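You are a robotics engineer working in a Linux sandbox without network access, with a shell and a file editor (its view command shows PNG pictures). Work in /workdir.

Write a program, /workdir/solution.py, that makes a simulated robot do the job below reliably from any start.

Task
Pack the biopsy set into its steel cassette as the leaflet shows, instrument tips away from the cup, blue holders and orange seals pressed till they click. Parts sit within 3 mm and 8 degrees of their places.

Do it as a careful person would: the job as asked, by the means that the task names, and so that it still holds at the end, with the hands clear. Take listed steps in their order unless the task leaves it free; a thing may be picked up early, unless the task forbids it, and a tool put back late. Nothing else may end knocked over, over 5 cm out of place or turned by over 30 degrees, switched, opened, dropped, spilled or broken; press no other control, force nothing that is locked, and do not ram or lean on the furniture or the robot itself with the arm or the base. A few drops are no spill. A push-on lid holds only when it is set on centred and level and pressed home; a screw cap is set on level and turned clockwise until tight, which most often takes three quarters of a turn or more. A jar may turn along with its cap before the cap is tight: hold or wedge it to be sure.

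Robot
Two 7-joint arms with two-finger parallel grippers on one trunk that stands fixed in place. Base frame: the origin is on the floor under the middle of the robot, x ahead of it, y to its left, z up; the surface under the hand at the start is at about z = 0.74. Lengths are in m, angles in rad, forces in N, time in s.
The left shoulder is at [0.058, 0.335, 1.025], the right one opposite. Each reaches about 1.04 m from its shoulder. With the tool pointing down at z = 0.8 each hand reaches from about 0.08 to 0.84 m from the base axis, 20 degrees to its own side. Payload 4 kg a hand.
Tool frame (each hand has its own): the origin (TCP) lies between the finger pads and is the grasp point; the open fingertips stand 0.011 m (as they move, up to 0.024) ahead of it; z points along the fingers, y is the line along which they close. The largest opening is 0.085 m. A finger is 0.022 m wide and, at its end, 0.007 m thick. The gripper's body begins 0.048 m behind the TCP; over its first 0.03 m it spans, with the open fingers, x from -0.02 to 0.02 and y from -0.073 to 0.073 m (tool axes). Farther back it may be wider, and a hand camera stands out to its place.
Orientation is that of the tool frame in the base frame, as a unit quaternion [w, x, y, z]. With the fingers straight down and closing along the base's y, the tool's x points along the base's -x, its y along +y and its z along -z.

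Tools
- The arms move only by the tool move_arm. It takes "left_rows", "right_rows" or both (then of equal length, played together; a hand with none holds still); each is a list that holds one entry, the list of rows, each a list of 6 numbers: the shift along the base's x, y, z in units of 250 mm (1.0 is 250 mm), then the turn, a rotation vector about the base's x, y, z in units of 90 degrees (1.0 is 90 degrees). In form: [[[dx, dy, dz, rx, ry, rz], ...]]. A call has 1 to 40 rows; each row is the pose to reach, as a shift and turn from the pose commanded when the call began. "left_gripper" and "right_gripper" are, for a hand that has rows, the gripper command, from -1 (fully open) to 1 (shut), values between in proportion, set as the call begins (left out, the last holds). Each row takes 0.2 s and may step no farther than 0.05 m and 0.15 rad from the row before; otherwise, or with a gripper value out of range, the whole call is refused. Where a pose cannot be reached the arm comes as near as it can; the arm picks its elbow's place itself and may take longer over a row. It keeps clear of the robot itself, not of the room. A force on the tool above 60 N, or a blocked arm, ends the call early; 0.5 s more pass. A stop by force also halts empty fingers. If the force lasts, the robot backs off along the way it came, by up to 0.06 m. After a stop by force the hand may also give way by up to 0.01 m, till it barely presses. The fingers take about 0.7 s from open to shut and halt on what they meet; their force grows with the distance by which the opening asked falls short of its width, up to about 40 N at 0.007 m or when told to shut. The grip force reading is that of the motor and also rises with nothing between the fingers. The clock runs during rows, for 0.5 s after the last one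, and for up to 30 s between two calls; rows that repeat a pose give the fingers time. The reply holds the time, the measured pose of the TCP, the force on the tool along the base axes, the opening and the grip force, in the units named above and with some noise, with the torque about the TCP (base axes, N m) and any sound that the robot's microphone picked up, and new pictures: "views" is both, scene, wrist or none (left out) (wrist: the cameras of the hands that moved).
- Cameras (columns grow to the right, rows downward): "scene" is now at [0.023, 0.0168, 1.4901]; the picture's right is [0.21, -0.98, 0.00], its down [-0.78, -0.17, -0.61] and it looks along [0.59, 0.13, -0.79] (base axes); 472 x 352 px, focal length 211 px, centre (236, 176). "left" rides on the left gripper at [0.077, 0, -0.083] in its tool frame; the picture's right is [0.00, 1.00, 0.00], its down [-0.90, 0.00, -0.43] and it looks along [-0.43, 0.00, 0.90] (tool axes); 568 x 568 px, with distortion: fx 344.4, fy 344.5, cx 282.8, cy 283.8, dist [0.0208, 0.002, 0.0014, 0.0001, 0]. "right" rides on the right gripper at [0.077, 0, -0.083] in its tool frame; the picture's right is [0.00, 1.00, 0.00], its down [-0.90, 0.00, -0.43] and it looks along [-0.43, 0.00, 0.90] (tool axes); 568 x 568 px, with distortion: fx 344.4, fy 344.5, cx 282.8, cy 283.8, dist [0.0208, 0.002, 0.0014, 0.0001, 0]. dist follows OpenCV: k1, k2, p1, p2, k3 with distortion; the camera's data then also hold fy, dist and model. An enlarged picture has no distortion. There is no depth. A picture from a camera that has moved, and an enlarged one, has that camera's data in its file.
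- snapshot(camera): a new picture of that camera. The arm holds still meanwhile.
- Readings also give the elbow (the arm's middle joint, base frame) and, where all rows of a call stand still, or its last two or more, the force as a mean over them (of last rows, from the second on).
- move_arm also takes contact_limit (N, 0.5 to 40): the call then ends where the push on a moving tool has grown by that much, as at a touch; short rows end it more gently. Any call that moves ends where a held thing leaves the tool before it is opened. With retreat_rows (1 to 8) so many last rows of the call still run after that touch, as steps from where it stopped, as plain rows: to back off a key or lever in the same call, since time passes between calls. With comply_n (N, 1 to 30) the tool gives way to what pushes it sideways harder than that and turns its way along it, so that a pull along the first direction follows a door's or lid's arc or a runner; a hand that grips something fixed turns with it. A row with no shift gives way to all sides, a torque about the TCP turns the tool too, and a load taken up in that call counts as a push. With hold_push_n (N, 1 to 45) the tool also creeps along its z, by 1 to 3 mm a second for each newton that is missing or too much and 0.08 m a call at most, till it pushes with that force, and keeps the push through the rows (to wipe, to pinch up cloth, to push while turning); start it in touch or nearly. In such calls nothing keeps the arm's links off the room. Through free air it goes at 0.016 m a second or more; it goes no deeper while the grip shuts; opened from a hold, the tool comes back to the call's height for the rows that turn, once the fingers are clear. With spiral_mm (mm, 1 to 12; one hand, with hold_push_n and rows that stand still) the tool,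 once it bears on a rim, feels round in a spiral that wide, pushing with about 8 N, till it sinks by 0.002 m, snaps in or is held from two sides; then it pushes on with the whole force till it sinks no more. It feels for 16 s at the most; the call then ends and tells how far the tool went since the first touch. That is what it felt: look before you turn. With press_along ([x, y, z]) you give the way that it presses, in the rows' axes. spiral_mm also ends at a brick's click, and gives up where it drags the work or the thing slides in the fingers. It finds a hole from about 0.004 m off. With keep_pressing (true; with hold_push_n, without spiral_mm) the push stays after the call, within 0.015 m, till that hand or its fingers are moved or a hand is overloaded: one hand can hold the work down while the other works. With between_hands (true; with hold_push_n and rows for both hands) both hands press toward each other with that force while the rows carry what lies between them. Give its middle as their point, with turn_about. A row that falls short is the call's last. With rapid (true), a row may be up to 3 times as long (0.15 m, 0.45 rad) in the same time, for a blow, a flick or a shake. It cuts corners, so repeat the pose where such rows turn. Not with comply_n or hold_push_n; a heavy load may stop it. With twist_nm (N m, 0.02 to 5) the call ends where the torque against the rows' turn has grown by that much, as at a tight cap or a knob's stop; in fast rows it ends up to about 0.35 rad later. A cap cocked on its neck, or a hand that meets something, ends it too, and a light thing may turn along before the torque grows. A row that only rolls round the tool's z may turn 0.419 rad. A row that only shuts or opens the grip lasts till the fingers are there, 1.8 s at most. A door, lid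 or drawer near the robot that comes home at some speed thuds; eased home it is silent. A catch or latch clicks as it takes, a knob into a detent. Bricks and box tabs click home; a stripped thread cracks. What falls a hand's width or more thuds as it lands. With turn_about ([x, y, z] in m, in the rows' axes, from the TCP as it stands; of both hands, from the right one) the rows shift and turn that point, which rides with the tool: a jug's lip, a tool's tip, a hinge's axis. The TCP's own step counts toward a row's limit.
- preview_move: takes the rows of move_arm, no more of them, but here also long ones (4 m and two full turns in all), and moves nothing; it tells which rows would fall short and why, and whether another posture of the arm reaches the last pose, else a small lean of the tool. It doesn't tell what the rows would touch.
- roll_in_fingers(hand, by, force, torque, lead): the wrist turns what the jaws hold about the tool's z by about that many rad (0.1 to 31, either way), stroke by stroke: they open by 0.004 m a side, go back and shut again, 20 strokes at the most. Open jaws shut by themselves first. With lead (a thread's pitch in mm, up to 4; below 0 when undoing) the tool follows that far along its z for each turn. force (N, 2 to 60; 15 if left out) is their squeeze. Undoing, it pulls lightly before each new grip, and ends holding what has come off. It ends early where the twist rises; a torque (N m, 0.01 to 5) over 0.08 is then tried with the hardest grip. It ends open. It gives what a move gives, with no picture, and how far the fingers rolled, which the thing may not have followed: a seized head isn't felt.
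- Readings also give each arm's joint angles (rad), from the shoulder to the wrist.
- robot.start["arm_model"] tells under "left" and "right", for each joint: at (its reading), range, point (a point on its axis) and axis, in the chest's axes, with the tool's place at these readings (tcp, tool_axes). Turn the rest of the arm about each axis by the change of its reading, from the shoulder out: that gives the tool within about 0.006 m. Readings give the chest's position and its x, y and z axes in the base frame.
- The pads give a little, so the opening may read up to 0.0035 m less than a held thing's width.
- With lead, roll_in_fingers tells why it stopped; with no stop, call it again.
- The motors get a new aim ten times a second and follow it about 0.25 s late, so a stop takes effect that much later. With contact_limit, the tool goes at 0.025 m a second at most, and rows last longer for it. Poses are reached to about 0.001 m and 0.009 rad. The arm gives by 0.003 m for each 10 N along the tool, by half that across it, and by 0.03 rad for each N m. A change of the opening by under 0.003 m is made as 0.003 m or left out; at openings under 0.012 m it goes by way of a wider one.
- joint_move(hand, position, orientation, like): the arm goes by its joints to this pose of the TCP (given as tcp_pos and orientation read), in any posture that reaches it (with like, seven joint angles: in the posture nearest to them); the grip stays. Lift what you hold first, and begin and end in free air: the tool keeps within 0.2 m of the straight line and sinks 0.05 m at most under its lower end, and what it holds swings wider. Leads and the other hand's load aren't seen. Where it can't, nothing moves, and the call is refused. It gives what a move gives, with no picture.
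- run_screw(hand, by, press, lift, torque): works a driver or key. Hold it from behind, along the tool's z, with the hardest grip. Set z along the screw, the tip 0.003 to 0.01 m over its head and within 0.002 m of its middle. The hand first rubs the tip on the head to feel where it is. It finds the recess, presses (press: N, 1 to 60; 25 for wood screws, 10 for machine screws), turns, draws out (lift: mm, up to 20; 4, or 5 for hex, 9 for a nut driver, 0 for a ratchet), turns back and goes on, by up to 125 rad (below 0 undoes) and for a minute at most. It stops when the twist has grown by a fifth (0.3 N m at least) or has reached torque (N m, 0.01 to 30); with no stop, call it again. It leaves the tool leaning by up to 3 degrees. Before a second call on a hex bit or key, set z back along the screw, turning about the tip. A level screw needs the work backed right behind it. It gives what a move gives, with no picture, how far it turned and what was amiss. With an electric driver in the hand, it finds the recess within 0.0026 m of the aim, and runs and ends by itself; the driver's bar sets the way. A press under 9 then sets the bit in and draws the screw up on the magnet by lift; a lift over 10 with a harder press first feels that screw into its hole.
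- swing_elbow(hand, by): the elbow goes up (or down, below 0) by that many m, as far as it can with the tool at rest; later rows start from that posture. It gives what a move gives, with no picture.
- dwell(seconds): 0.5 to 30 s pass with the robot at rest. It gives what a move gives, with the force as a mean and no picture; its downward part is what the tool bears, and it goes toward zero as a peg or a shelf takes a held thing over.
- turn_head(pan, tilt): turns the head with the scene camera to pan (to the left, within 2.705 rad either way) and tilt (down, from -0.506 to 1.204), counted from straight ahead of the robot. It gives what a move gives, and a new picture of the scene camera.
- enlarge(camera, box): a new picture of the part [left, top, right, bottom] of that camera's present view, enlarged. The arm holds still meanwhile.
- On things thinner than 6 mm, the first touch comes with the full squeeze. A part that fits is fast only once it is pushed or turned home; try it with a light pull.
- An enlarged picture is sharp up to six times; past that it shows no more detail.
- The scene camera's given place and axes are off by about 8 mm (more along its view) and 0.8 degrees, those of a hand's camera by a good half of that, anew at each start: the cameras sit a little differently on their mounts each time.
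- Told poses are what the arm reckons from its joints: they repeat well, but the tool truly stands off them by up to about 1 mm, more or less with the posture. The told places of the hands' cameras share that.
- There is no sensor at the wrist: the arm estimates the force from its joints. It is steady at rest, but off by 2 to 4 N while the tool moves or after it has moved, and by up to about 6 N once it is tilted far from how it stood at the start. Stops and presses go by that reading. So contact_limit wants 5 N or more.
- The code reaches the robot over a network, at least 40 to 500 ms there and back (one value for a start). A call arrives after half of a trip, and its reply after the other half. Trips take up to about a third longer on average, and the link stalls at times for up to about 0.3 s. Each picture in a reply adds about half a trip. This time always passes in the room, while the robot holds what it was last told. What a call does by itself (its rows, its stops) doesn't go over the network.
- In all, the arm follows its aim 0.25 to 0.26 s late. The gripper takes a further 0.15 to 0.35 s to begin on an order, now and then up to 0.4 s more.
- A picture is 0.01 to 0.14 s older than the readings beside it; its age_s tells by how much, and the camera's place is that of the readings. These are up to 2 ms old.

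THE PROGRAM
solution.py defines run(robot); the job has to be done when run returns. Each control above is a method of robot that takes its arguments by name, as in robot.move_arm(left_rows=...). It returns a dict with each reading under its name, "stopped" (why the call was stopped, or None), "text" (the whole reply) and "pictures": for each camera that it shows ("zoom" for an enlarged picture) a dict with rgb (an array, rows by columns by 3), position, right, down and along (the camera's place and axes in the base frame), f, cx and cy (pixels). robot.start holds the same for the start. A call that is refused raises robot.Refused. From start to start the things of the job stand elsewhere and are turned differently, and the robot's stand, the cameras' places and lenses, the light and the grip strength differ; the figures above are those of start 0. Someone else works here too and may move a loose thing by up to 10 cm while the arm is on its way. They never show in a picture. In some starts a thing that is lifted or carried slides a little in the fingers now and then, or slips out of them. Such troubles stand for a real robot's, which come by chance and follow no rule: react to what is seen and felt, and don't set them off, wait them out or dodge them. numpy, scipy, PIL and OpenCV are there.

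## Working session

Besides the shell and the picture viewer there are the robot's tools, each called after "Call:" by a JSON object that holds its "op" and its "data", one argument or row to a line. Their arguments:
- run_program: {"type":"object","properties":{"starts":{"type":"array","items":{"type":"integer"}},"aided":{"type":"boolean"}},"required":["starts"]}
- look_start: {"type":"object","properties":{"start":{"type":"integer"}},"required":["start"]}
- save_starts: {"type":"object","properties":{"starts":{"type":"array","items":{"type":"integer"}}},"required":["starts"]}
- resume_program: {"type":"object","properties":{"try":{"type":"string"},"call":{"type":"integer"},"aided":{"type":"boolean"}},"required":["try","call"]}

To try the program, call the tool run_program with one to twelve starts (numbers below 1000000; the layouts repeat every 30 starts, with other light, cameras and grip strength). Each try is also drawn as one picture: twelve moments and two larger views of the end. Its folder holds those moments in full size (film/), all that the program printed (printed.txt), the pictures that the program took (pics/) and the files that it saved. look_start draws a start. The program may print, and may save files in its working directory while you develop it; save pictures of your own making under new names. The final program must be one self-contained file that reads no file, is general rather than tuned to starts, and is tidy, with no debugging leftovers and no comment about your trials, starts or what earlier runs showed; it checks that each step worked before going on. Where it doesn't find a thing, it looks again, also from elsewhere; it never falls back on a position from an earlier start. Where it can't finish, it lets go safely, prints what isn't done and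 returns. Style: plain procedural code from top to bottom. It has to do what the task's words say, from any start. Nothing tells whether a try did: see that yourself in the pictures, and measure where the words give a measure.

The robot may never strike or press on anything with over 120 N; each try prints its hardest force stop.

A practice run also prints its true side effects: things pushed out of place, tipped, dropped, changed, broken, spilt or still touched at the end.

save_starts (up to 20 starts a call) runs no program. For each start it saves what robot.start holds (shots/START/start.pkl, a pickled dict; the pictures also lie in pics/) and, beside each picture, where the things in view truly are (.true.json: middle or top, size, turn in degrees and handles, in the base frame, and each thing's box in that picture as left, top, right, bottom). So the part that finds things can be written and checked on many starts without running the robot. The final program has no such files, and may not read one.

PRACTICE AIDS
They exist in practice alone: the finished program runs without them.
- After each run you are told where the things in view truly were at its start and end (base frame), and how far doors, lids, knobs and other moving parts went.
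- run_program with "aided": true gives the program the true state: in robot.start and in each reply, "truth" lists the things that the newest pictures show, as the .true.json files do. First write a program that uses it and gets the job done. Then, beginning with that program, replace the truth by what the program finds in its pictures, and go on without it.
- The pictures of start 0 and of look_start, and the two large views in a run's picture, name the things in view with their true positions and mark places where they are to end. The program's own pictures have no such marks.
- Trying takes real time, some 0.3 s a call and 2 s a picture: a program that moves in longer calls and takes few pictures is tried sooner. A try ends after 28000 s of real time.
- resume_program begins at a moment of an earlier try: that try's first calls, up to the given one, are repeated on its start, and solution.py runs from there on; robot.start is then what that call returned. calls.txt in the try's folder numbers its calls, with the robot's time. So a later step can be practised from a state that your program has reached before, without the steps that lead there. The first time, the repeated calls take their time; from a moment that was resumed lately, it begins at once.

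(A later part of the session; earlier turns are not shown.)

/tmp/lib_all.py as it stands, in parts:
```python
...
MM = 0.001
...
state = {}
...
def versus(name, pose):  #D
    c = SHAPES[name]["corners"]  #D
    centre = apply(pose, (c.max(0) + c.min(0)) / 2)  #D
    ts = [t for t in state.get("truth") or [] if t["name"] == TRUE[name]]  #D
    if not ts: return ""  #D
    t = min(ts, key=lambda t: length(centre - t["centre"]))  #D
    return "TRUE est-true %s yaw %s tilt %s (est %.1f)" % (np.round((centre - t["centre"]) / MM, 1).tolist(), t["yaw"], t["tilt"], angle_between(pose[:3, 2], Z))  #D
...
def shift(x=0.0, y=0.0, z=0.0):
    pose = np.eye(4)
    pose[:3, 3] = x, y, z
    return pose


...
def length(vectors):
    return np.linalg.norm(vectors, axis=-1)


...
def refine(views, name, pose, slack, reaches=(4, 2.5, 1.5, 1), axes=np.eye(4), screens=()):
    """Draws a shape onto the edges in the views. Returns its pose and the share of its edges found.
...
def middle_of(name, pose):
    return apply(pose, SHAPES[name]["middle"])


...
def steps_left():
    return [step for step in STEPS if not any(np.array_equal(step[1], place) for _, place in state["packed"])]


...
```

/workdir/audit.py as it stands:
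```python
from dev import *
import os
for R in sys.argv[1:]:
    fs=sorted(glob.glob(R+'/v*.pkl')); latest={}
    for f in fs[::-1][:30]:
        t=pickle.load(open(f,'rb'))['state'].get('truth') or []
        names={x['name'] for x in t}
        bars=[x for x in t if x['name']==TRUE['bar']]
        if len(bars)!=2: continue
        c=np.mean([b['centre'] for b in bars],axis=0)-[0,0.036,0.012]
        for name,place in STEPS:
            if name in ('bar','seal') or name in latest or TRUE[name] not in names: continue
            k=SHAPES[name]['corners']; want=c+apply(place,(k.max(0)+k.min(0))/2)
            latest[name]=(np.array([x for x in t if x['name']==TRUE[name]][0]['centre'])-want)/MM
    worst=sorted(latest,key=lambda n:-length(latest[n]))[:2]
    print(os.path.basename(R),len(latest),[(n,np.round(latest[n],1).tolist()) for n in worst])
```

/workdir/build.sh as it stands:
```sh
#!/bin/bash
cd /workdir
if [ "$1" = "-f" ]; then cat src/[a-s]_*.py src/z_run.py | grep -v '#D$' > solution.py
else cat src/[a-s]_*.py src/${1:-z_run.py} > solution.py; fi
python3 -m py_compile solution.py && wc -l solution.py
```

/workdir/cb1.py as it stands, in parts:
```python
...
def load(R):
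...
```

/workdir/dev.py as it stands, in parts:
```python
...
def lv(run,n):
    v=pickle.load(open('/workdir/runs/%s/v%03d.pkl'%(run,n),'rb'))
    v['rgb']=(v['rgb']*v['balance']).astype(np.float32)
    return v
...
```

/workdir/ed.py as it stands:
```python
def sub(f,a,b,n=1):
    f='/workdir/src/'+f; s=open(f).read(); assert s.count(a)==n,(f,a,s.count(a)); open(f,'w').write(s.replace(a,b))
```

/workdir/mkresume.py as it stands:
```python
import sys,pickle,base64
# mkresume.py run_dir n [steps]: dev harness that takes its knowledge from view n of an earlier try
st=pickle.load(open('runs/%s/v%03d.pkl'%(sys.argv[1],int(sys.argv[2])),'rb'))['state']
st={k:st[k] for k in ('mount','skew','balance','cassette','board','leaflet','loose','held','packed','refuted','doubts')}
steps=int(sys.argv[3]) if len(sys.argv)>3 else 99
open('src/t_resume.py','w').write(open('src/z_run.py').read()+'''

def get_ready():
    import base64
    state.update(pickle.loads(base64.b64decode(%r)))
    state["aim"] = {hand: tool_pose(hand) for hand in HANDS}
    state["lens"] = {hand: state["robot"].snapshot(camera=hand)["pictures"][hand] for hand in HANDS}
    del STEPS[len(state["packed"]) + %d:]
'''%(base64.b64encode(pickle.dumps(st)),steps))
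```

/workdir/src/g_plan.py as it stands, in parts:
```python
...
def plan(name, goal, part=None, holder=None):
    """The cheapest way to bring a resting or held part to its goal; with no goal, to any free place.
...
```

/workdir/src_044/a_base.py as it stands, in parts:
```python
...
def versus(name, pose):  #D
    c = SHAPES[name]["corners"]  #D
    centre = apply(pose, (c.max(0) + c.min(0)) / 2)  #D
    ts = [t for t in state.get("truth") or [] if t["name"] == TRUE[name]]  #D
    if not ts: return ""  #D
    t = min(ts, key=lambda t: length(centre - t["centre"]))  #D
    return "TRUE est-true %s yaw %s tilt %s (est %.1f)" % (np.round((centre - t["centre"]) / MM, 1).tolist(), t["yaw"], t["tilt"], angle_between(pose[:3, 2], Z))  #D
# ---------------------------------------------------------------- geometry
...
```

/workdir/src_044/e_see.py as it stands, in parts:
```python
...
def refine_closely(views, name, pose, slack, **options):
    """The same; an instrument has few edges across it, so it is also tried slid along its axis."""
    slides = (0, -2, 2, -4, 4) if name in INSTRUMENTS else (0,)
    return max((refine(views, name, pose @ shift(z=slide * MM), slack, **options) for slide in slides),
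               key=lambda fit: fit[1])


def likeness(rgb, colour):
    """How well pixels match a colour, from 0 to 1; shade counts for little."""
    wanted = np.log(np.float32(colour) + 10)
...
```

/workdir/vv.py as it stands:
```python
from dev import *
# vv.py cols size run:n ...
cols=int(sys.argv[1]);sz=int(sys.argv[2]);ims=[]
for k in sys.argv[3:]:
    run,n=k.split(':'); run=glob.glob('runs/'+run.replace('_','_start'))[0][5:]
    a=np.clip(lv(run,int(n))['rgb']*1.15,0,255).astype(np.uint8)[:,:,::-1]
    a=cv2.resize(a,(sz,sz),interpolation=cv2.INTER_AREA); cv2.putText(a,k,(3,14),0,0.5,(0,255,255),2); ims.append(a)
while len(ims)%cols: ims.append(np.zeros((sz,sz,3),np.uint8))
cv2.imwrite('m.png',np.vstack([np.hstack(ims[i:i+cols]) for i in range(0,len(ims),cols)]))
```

```bash
cd /workdir && for r in 044_start192 045_start199; do sed -n '/STEP red/,/STEP white/p' runs/$r/log.txt | grep -E "examine|settled|last look|in hand|CHECK|plan|TROUBLE" | sed 's/  */ /g; s/, /,/g; s/TRUE est-true/T/' | cut -c1-210; echo; done; python3 audit.py runs/044_* 2>&1 | tail -30 | cut -c1-220
```

```text
 728.7 107 examine red probe 0.65/0 0.65/1 [509.5,104.3,764.9] [2.7,89.0,3.0] T [-1.0,0.3,0.0] yaw 180.0 tilt 15 (est 89.1)
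 728.7 110 settled [509.6,104.4,765.1] [-0.1,90.0,0.1] T [-0.9,0.4,0.1] yaw 180.0 tilt 15 (est 90.0)
 728.7 113 plan red probe 0.72 38 | take right g17 0.1 [506,99,785,15,-8,-1] | seat right g17 0.6 [621,-68,790,6,-6,90]
 748.1 113 last look red probe 0.64 0.59 [0.9,0.1,0.0] [-0.0,-0.0,-0.0] T [-0.1,0.5,0.1] yaw 180.0 tilt 15 (est 90.0)
 763.0 113 in hand red probe 0.71 [-2.4,-0.2,2.0] [-0.0,0.6,0.3] T [-0.1,-1.8,-1.7] yaw -90.0 tilt 25 (est 89.2)
 792.6 114 CHECK red probe 0.72 [0.6,2.4,-0.3] [-0.1,-0.5,-0.0] T [0.6,-0.3,0.3] yaw -90.0 tilt 15 (est 90.1)
 792.6 114 TROUBLE red probe it is not in its place
 802.0 116 examine red probe 0.73/0 0.73/1 [621.7,-61.9,769.5] [-70.0,68.1,68.1] T [0.7,-0.4,0.5] yaw -90.0 tilt 15 (est 90.0)
 802.0 116 settled [621.7,-61.9,769.5] [-69.3,69.3,69.3] T [0.7,-0.4,0.5] yaw -90.0 tilt 15 (est 90.0)
 802.0 122 plan red probe 9.40 873 | take right g16 8.7 [622,-62,790,0,0,90] | seat right g16 0.7 [621,-64,790,0,0,90]
 814.8 122 last look red probe 0.81 0.77 [-0.2,0.4,-0.0] [-0.0,-0.0,0.0] T [0.5,-0.1,0.5] yaw -90.0 tilt 15 (est 90.0)
 827.6 122 in hand red probe 0.72 [-1.7,0.0,2.3] [-0.0,-0.0,-0.0] T [0.3,-1.3,-1.2] yaw -90.0 tilt 17 (est 89.7)
 858.4 123 CHECK red probe 0.72 [-0.3,1.6,-0.3] [-0.0,-0.8,0.2] T [0.8,-0.3,0.1] yaw -90.0 tilt 15 (est 90.0)

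 682.9 96 examine red probe 0.65/0 0.65/1 [510.0,204.9,765.7] [-2.3,90.1,-2.2] T [-0.5,-0.1,0.7] yaw 180.0 tilt 15 (est 90.2)
 682.9 100 settled [509.8,204.7,764.7] [-0.0,90.0,0.0] T [-0.7,-0.3,-0.3] yaw 180.0 tilt 15 (est 90.0)
 682.9 104 plan red probe 0.72 34 | take right g17 0.1 [507,199,785,15,-8,-1] | seat right g17 0.6 [621,33,790,6,-6,90]
 704.1 104 last look red probe 0.61 0.53 [0.2,-0.1,0.0] [-0.0,0.0,0.1] T [-0.5,-0.4,-0.3] yaw 180.0 tilt 15 (est 90.0)
 722.7 104 in hand red probe 0.72 [-4.0,0.5,2.2] [0.0,0.5,-0.4] T [0.8,-2.4,-1.5] yaw -89.0 tilt 18 (est 89.3)
 747.0 105 CHECK red probe 0.70 [-0.5,2.9,-0.1] [0.1,-0.5,0.0] T [0.3,0.3,0.1] yaw -90.0 tilt 15 (est 89.9)
 747.0 105 TROUBLE red probe it is not in its place
 763.4 107 examine red probe 0.70/0 0.70/1 [619.8,39.3,769.6] [-69.1,71.1,69.8] T [-0.1,0.8,0.4] yaw -90.0 tilt 15 (est 90.9)
 763.4 111 settled [619.8,39.3,769.6] [-69.8,70.0,68.7] T [-0.1,0.8,0.4] yaw -90.0 tilt 15 (est 90.9)
 763.4 117 plan red probe 9.17 875 | take right g17 8.5 [620,36,790,6,-6,90] | seat right g17 0.6 [620,33,790,6,-6,90]
 787.8 118 last look red probe 0.80 0.67 [0.8,0.6,0.0] [-0.0,-0.0,0.3] T [0.6,1.5,0.5] yaw -90.0 tilt 15 (est 90.9)
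 803.9 118 in hand red probe 0.73 [-2.0,0.5,1.9] [0.0,0.2,-0.4] T [0.0,-0.6,-2.3] yaw -90.0 tilt 17 (est 90.0)
 827.8 119 CHECK red probe 0.72 [0.0,2.0,0.0] [0.2,0.8,-0.2] T [-0.2,0.7,0.1] yaw -90.0 tilt 15 (est 89.8)

044_start189 11 [('black bush', [-1.5, 1.0, 0.5]), ('white bush', [-1.5, 1.0, 0.5])]
044_start190 11 [('black bush', [1.0, 0.0, 0.5]), ('pink bush', [1.0, 0.0, 0.5])]
044_start191 11 [('white bush', [-0.5, 1.0, 0.5]), ('cup', [-0.5, 1.0, -0.0])]
044_start192 11 [('red probe', [0.0, 1.5, 0.0]), ('green tamper', [1.0, -0.5, 0.0])]
044_start193 11 [('yellow obturator', [-1.0, -0.5, 0.0]), ('purple gauge', [-1.0, 0.5, 0.0])]
044_start194 11 [('yellow obturator', [0.0, -1.5, 0.0]), ('purple gauge', [1.0, -0.5, 0.0])]
044_start195 11 [('yellow obturator', [0.5, -1.5, 0.0]), ('cup', [0.5, 1.0, -0.0])]
044_start196 11 [('yellow obturator', [1.0, -1.5, 0.0]), ('lid', [0.0, 1.0, 0.0])]
044_start198 11 [('yellow obturator', [0.0, -1.5, 0.0]), ('lid', [1.0, -1.0, 0.0])]
044_start222 11 [('yellow obturator', [1.0, -1.5, 0.0]), ('purple gauge', [-1.0, 0.5, 0.0])]
044_start228 11 [('cup', [-305.0, -140.0, -8.0]), ('pink bush', [-267.0, -188.0, -24.5])]
044_start378 11 [('green tamper', [1.0, -0.5, 0.0]), ('white bush', [0.0, 1.0, 0.5])]
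```

```bash
cd /workdir && cat > st5.py <<'EOF'
import glob,re,ast,numpy as np,os,collections
np.set_printoptions(precision=1,suppress=True,linewidth=200)
D=collections.defaultdict(list)
for R in sorted(glob.glob('runs/033*')+glob.glob('runs/04[345]*')):
    L=open(R+'/log.txt').read().splitlines(); pl=None; n=None
    for l in L:
        m=re.search(r'seat (\w+) g(\d+) [\d.]+ (\[.*?\])',l)
        if m: pl=(m.group(1),int(m.group(2)),ast.literal_eval(m.group(3))[5]>0)
        m=re.search(r'photo (\d+)',l)
        if m: n=int(m.group(1))
        m=re.search(r'in hand (red|yellow|green|purple) \w+ ([\d.]+) (\[.*?\]).*est-true (\[.*?\])',l)
        if m: D[(m.group(1),pl[1],pl[2])].append((ast.literal_eval(m.group(3)),ast.literal_eval(m.group(4)),os.path.basename(R),n))
for k in sorted(D):
    a=np.array([d[0] for d in D[k]]); e=np.array([d[1] for d in D[k]])
    print(k,len(a),'moved',np.median(a,0),'err',e.mean(0),'sd',e.std(0),'worst y',e[np.abs(e[:,1]).argmax(),1],D[k][np.abs(e[:,1]).argmax()][2:])
EOF
python3 st5.py
```

```text
('green', 6, False) 3 moved [-0.2  0.1  0.5] err [-0.5 -0.4  1.2] sd [0.7 1.8 1.5] worst y -2.8 ('043_start186', 57)
('green', 17, True) 27 moved [-0.2  0.2  0.3] err [-0.1 -0.   0.1] sd [0.6 0.7 0.5] worst y -1.4 ('043_start457', 53)
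('green', 18, True) 17 moved [-0.3  0.   0.1] err [ 0.3 -0.3  0.1] sd [0.6 0.7 0.7] worst y -1.6 ('045_start212', 64)
('purple', 16, True) 4 moved [-0.1  0.   0.3] err [ 0.3 -0.3 -0.3] sd [0.6 0.5 0.4] worst y -0.9 ('043_start466', 48)
('purple', 17, True) 27 moved [ 0.  -0.1 -0.3] err [ 0. -0. -0.] sd [0.7 0.4 0.5] worst y -1.0 ('033_start188', 50)
('purple', 18, True) 15 moved [0.1 0.  0.8] err [ 0.3 -0.1 -0.6] sd [0.5 0.5 0.3] worst y -1.2 ('033_start185', 52)
('red', 6, False) 6 moved [ 0.2 -0.3  1.6] err [ 0.3  0.5 -0.8] sd [0.5 0.6 1. ] worst y 1.8 ('045_start228', 76)
('red', 16, True) 1 moved [-1.7  0.   2.3] err [ 0.3 -1.3 -1.2] sd [0. 0. 0.] worst y -1.3 ('044_start192', 78)
('red', 17, True) 38 moved [-0.2 -0.1  0.2] err [ 0.  -0.   0.1] sd [0.7 0.8 0.8] worst y -2.4 ('045_start199', 71)
('red', 18, True) 3 moved [-0.5  0.3 -0.4] err [ 0.4 -1.3  0.7] sd [1.  0.5 0.9] worst y -2.0 ('043_start368', 69)
('yellow', 6, False) 2 moved [-0.8 -0.1 -0.2] err [-0.4  1.1  0.6] sd [0.9 1.  0.4] worst y 2.1 ('045_start216', 66)
('yellow', 17, True) 19 moved [ 0.1 -0.1 -0.1] err [-0.3  0.6  0.5] sd [0.7 0.7 0.9] worst y 1.9 ('045_start217', 70)
('yellow', 18, True) 25 moved [ 0.   0.1 -0.6] err [-0.1  0.3  1. ] sd [0.7 0.7 0.7] worst y 2.3 ('043_start319', 62)
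```

```bash
cd /workdir && cat > ih3.py <<'EOF'
import sys,re,os,ast
os.environ['OMP_NUM_THREADS']='1'; os.environ['OPENBLAS_NUM_THREADS']='1'
import dev
from dev import *
from multiprocessing import Pool
jobs=[]
for R in sorted(glob.glob('runs/033*')+glob.glob('runs/04[345]*')):
    for l in open(R+'/log.txt'):
        m=re.search(r'photo (\d+)',l)
        if m: n=int(m.group(1))
        m=re.search(r'in hand ((red|yellow|green|purple) \w+)',l)
        if m and 'est-true' in l: jobs.append((os.path.basename(R),n,m.group(1)))
def job(a):
    R,n,name=a; v=lv(R,n); state.clear(); state.update(v['state']); held=state['held'][v['hand']]
    def err(p): return ast.literal_eval(re.search(r'\[.*?\]',versus(name,p)).group(0))
    out={'prior':err(v['tool']@held['pose'])}
    for tag,slack in (('a',(1,0.5,2,0.7,3,0.7)),('b',(1,0.5,0.7,0.7,3,0.7)),('c',(1,0.5,0.35,0.7,3,0.7))):
        out[tag]=[(s,q,err(p)) for s in (0,-2,2,-4,4) for p,q in [refine([v],name,v['tool']@held['pose']@shift(z=s*MM),slack,axes=v['tool'])]]
    return a,out
with Pool(2) as P: res=P.map(job,jobs)
pickle.dump(res,open('/tmp/ih3.pkl','wb'))
EOF
time python3 ih3.py; cat > ih4.py <<'EOF'
import pickle,numpy as np
np.set_printoptions(precision=2,suppress=True,linewidth=200)
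res=pickle.load(open('/tmp/ih3.pkl','rb'))
p=np.array([o['prior'] for a,o in res]); print(len(p),'prior sd',p.std(0),np.sort(np.abs(p[:,1]))[-8:],np.sort(np.abs(p[:,2]))[-8:])
for tag in 'abc':
  for pen in (0,0.005,0.01,0.02,1):
    e=np.array([max(o[tag],key=lambda f:f[1]-pen*abs(f[0]))[2] for a,o in res]); print(tag,pen,np.sqrt((e**2).mean(0)),np.sort(np.abs(e[:,1]))[-8:])
for a,o in res:
    if abs(max(o['a'],key=lambda f:f[1])[2][1])>1.7 or abs(o['prior'][1])>2: print(a,o['prior'],[(s,round(float(q),2),e[1],e[2]) for s,q,e in o['a']])
EOF
python3 ih4.py
```

```text
187 prior sd [0.62 0.7  0.97] [1.5 1.6 1.7 1.7 1.7 1.8 2.  2. ] [2.  2.2 2.3 2.4 2.5 3.1 3.2 4.5]
a 0 [0.68 0.78 0.88] [1.8 1.9 2.  2.1 2.1 2.3 2.4 2.8]
a 0.005 [0.68 0.73 0.86] [1.6 1.6 1.8 1.9 2.1 2.3 2.4 2.8]
a 0.01 [0.67 0.72 0.84] [1.6 1.6 1.8 1.8 1.9 2.1 2.4 2.8]
a 0.02 [0.67 0.66 0.8 ] [1.4 1.5 1.5 1.6 1.8 1.8 1.9 2.8]
a 1 [0.67 0.64 0.8 ] [1.4 1.4 1.4 1.5 1.5 1.6 1.8 1.9]
b 0 [0.69 0.74 0.93] [1.5 1.5 1.5 1.5 1.9 2.  2.  4.3]
b 0.005 [0.69 0.73 0.93] [1.5 1.5 1.5 1.5 1.9 2.  2.  4.3]
b 0.01 [0.69 0.68 0.93] [1.4 1.5 1.5 1.5 1.5 1.9 2.  2.8]
b 0.02 [0.69 0.68 0.93] [1.4 1.5 1.5 1.5 1.5 1.9 2.  2.8]
b 1 [0.69 0.66 0.94] [1.4 1.4 1.5 1.5 1.5 1.5 1.9 2. ]
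c 0 [0.7  0.85 1.02] [1.9 1.9 1.9 1.9 2.  2.5 2.7 4.3]
c 0.005 [0.7  0.81 1.02] [1.6 1.9 1.9 1.9 2.  2.5 2.7 4.3]
c 0.01 [0.7  0.76 1.03] [1.5 1.5 1.6 1.9 1.9 2.  2.7 4.3]
c 0.02 [0.7  0.69 1.03] [1.5 1.5 1.5 1.5 1.6 1.9 2.  2.9]
c 1 [0.7  0.67 1.03] [1.4 1.5 1.5 1.5 1.5 1.6 1.9 2. ]
('043_start186', 57, 'green tamper') [-1.7, -0.5, 4.5] [(0, 0.45, -0.7, 3.8), (-2, 0.56, -2.8, 3.0), (2, 0.42, 1.3, 3.6), (-4, 0.52, -4.3, 4.6), (4, 0.38, 3.4, 3.9)]
('043_start319', 62, 'yellow obturator') [-0.4, 0.7, 0.3] [(0, 0.81, 0.6, 1.6), (-2, 0.75, -0.2, 0.6), (2, 0.82, 2.3, 2.4), (-4, 0.7, -2.8, 0.8), (4, 0.66, 4.8, 1.3)]
('043_start368', 69, 'red probe') [0.4, -0.8, 0.8] [(0, 0.71, -0.9, 0.9), (-2, 0.71, -2.0, -0.3), (2, 0.7, 0.7, 2.5), (-4, 0.61, -4.8, 1.0), (4, 0.65, 3.2, 1.5)]
('044_start192', 71, 'red probe') [0.0, 0.0, 0.5] [(0, 0.71, 0.2, 0.4), (-2, 0.71, -1.8, -1.7), (2, 0.64, 2.0, 1.4), (-4, 0.61, -3.8, -0.2), (4, 0.58, 4.4, -1.1)]
('044_start196', 64, 'yellow obturator') [0.3, 0.2, -0.1] [(0, 0.77, 0.6, 0.3), (-2, 0.66, -1.9, 1.0), (2, 0.78, 2.1, 1.0), (-4, 0.63, -3.5, 0.1), (4, 0.69, 3.8, 0.9)]
('045_start199', 71, 'red probe') [0.3, 1.2, 1.1] [(0, 0.65, 0.7, 1.2), (-2, 0.69, -0.3, 0.1), (2, 0.58, 3.3, -0.7), (-4, 0.72, -2.4, -1.5), (4, 0.57, 5.3, -1.0)]
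('045_start216', 66, 'yellow obturator') [-0.2, 0.8, 1.5] [(0, 0.67, 0.7, 2.0), (-2, 0.64, -0.6, 3.2), (2, 0.69, 2.1, 1.0), (-4, 0.56, -3.3, 1.7), (4, 0.58, 4.2, 0.4)]
('045_start217', 70, 'yellow obturator') [-1.3, 1.7, 1.4] [(0, 0.78, 1.9, 0.7), (-2, 0.71, 0.5, -0.3), (2, 0.74, 3.2, 1.3), (-4, 0.61, -2.3, 0.7), (4, 0.62, 5.5, 0.7)]
('045_start228', 76, 'red probe') [0.1, 0.5, -0.1] [(0, 0.62, 1.0, -0.3), (-2, 0.55, -1.5, -0.9), (2, 0.66, 1.8, -1.8), (-4, 0.52, -3.4, -0.1), (4, 0.56, 4.4, -1.5)]
real	0m19.176s
user	0m35.941s
sys	0m0.404s
```

```bash
cd /workdir && python3 - <<'EOF'
from ed import sub
sub('e_see.py','''    """The same; an instrument has few edges across it, so it is also tried slid along its axis."""
    slides = (0, -2, 2, -4, 4) if name in INSTRUMENTS else (0,)
    return max((refine(views, name, pose @ shift(z=slide * MM), slack, **options) for slide in slides),
               key=lambda fit: fit[1])
''','''    """The same; an instrument has few edges across it, so it is also tried slid along its axis.

    A single view confuses such a slide with a change of distance, so there it has to fit clearly better.
    """
    slides = (0, -2, 2, -4, 4) if name in INSTRUMENTS else (0,)
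    fits = {slide: refine(views, name, pose @ shift(z=slide * MM), slack, **options) for slide in slides}
    return fits[max(fits, key=lambda slide: fits[slide][1] - 0.02 * abs(slide) * (len(views) == 1))]
''')
EOF
grep -E "photo|examine white|settled|TROUBLE|LOST" runs/045_start210/log.txt | sed -n '/LOST white/,$p' | head -8 | cut -c1-200;  grep -E "photo|examine black|settled|TROUBLE|LOST" runs/045_start199/log.txt | sed -n '/LOST black/,$p' | head -7 | cut -c1-200
```

```text
 775.9   116 LOST white bush
 775.9   116 TROUBLE white bush it slipped out of the fingers
 788.1   116     photo 78 left
 792.3   116     photo 79 left
 792.3   127 examine white bush 0.33/0 0.35/1 [617.0, 41.0, 751.6] [-73.5, 68.0, 71.0] TRUE est-true [-99.0, 63.5, -14.7] yaw 108.0 tilt 180 (est 91.4)
 812.1   132     photo 80 left
 822.0   138     photo 81 left
 826.1   138     photo 82 left
1000.5   142 LOST black bush
1000.5   142 TROUBLE black bush it slipped out of the fingers
1003.8   142     photo 97 right
1007.9   142     photo 98 right
1007.9   152 examine black bush 0.48/0 0.48/1 [655.5, -18.0, 796.8] [-65.1, 63.5, 73.4] TRUE est-true [-34.9, 98.4, 32.6] yaw -138.0 tilt 180 (est 83.1)
1007.9   155 settled [655.0, -15.3, 797.8] [-64.9, 64.5, 72.4] TRUE est-true [-35.1, 101.1, 33.3] yaw -138.0 tilt 180 (est 83.7)
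1032.9   156     photo 99 left
```

```bash
cd /workdir && python3 vv.py 4 400 045_210:78 045_210:79 045_199:97 045_199:98
```

```text
(no output)
```

View /workdir/m.png

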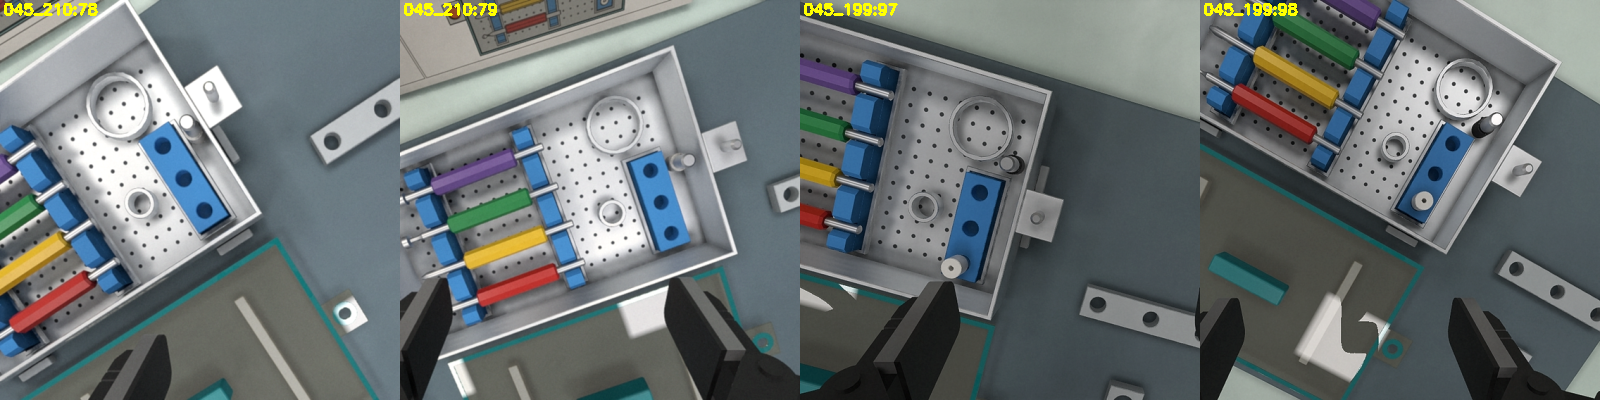

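```bash
cd /workdir && cat > pl6.py <<'EOF'
import sys,re,os,ast
os.environ['OMP_NUM_THREADS']='1'; os.environ['OPENBLAS_NUM_THREADS']='1'
import dev
from dev import *
from multiprocessing import Pool
jobs=[]
for R in sorted(glob.glob('runs/033*')+glob.glob('runs/04[34]*')):
    pl=None
    for l in open(R+'/log.txt'):
        m=re.search(r'plan ([a-z ]+) ([\d.]+) \d+ \| take',l)
        if m: pl=(m.group(1),float(m.group(2)),re.findall(r'\| (\w+ \w+ g\d+)',l))
        m=re.search(r'photo (\d+)',l)
        if m and pl: jobs.append((os.path.basename(R),int(m.group(1)),*pl)); pl=None
def job(a):
    R,n,name,total,old=a; v=lv(R,n); state.clear(); state.update(v['state'])
    state['doubts']=[(name,*d) for d in state['doubts'][:-1]]
    part=min((p for p in state['loose'] if p['name']==name),key=lambda p:length(middle_of(name,p['pose'])-v['tool'][:3,3]))
    out=[]; dev.note=lambda *w:out.append(w)
    st=plan(name,state['cassette']@[s for s in steps_left() if s[0]==name][0][1],part)
    return a,out[-1][2] if out else None,['%s %s g%d'%s[:3] for s in st]
with Pool(2) as P:
    k=0
    for a,t,new in P.imap(job,jobs):
        k+=1
        if new!=a[4]: print(a[0],a[1],a[2],a[3],t,[o[5:] for o in a[4] if 'take' in o],[o[5:] for o in new if 'take' in o],flush=True)
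print(k)
EOF
time python3 pl6.py
```

```text
033_start184 137 cup 9.58 9.58 ['left g27', 'right g7'] ['left g55', 'right g7']
044_start191 88 black bush 16.23 14.59 ['right g21', 'left g16', 'right g12'] ['right g35', 'right g16', 'left g12']
044_start228 88 white bush 3.93 12.56 ['right g12'] ['left g27', 'left g13']
044_start228 91 white bush 5.65 12.65 ['right g12'] ['left g27', 'left g13']
044_start228 94 white bush 6.07 12.55 ['right g10'] ['left g27', 'left g13']
044_start228 97 white bush 7.62 12.58 ['right g12'] ['left g27', 'left g13']
044_start228 100 white bush 8.29 12.57 ['right g10'] ['left g27', 'left g13']
044_start228 103 white bush 9.44 12.50 ['right g12'] ['left g27', 'left g13']
044_start228 106 white bush 10.12 12.47 ['right g10'] ['left g27', 'left g13']
044_start228 109 white bush 10.75 12.73 ['right g23', 'left g13'] ['left g27', 'left g13']
563
real	4m10.381s
user	8m2.319s
sys	0m7.209s
```

```bash
cd /workdir && grep -n -E " 96[0-9]\.| 97[0-2]\." runs/044_start228/calls.txt | cut -c1-120; python3 mkresume.py 044_start228 86 2 && ./build.sh t_resume.py
```

```text
422:422 960.6 s move_arm
423:423 962.2 s move_arm
424:424 964.1 s move_arm
425:425 967.3 s move_arm
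426:426 969.6 s move_arm
427:427 971.3 s dwell
428:428 971.9 s enlarge
1865 solution.py
```

Call:
{"op": "resume_program", "data": {
  "try": "044_start228",
  "call": 427,
  "aided": true
}}

```text
start 228: the program ran to its end; ended at 1265 s after 142 calls; force stops 0; side effects: none; picture: runs/046_start228/film.png
truly, at the start (base frame, m): ball probe middle [0.618, 0.254, 0.765], turned 180.0 degrees; blunt obturator middle [0.618, 0.322, 0.765], turned 180.0 degrees; tissue tamper middle [0.618, 0.22, 0.765], turned 180.0 degrees; depth gauge middle [0.617, 0.289, 0.765], turned -180.0 degrees; white guide bush middle [0.749, -0.173, 0.762], turned 79.0 degrees; black guide bush middle [0.715, -0.249, 0.754], turned -70.0 degrees; pink guide bush middle [0.499, -0.223, 0.746], turned -103.0 degrees; small steel cup middle [0.503, -0.163, 0.759], turned 72.0 degrees; steam indicator vial middle [0.59, -0.193, 0.764], turned -145.0 degrees; cassette lid middle [0.602, 0.05, 0.766], turned -90.0 degrees; notched silicone bar middle [0.79, 0.367, 0.751], turned 90.0 degrees; notched silicone bar middle [0.651, 0.447, 0.746], turned 163.0 degrees; silicone guide block middle [0.782, -0.216, 0.755], turned 2.0 degrees; tamper seal middle [0.786, -0.308, 0.748], turned -119.0 degrees; tamper seal middle [0.498, 0.066, 0.748], turned 84.0 degrees; biopsy set board middle [0.685, 0.05, 0.755], turned -90.0 degrees
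truly, at the end (base frame, m): ball probe middle [0.72, 0.094, 0.769], turned -90.0 degrees; blunt obturator middle [0.749, 0.094, 0.769], turned -90.0 degrees; tissue tamper middle [0.78, 0.095, 0.769], turned -90.0 degrees; depth gauge middle [0.81, 0.094, 0.769], turned -90.0 degrees; white guide bush middle [0.716, -0.036, 0.771], turned 125.0 degrees; black guide bush middle [0.74, -0.035, 0.77], turned -116.0 degrees; small steel cup middle [0.502, -0.163, 0.758], turned 73.0 degrees; cassette lid middle [0.602, 0.05, 0.766], turned -90.0 degrees; notched silicone bar middle [0.764, 0.044, 0.764], turned 90.0 degrees; notched silicone bar middle [0.765, 0.128, 0.764], turned 90.0 degrees; silicone guide block middle [0.74, -0.036, 0.76], turned -90.0 degrees
The set is packed and sealed.
```

```bash
cd /workdir && rm -rf runs/01* runs/020* runs/021*; cp -r src src_047 && ./build.sh -f && cp solution.py final_candidate.py && awk 'length>120' solution.py && ./build.sh && df -h /workdir | tail -1
```

```text
1808 solution.py
1857 solution.py
/dev/vda        252G   36G   46G  44% /
```

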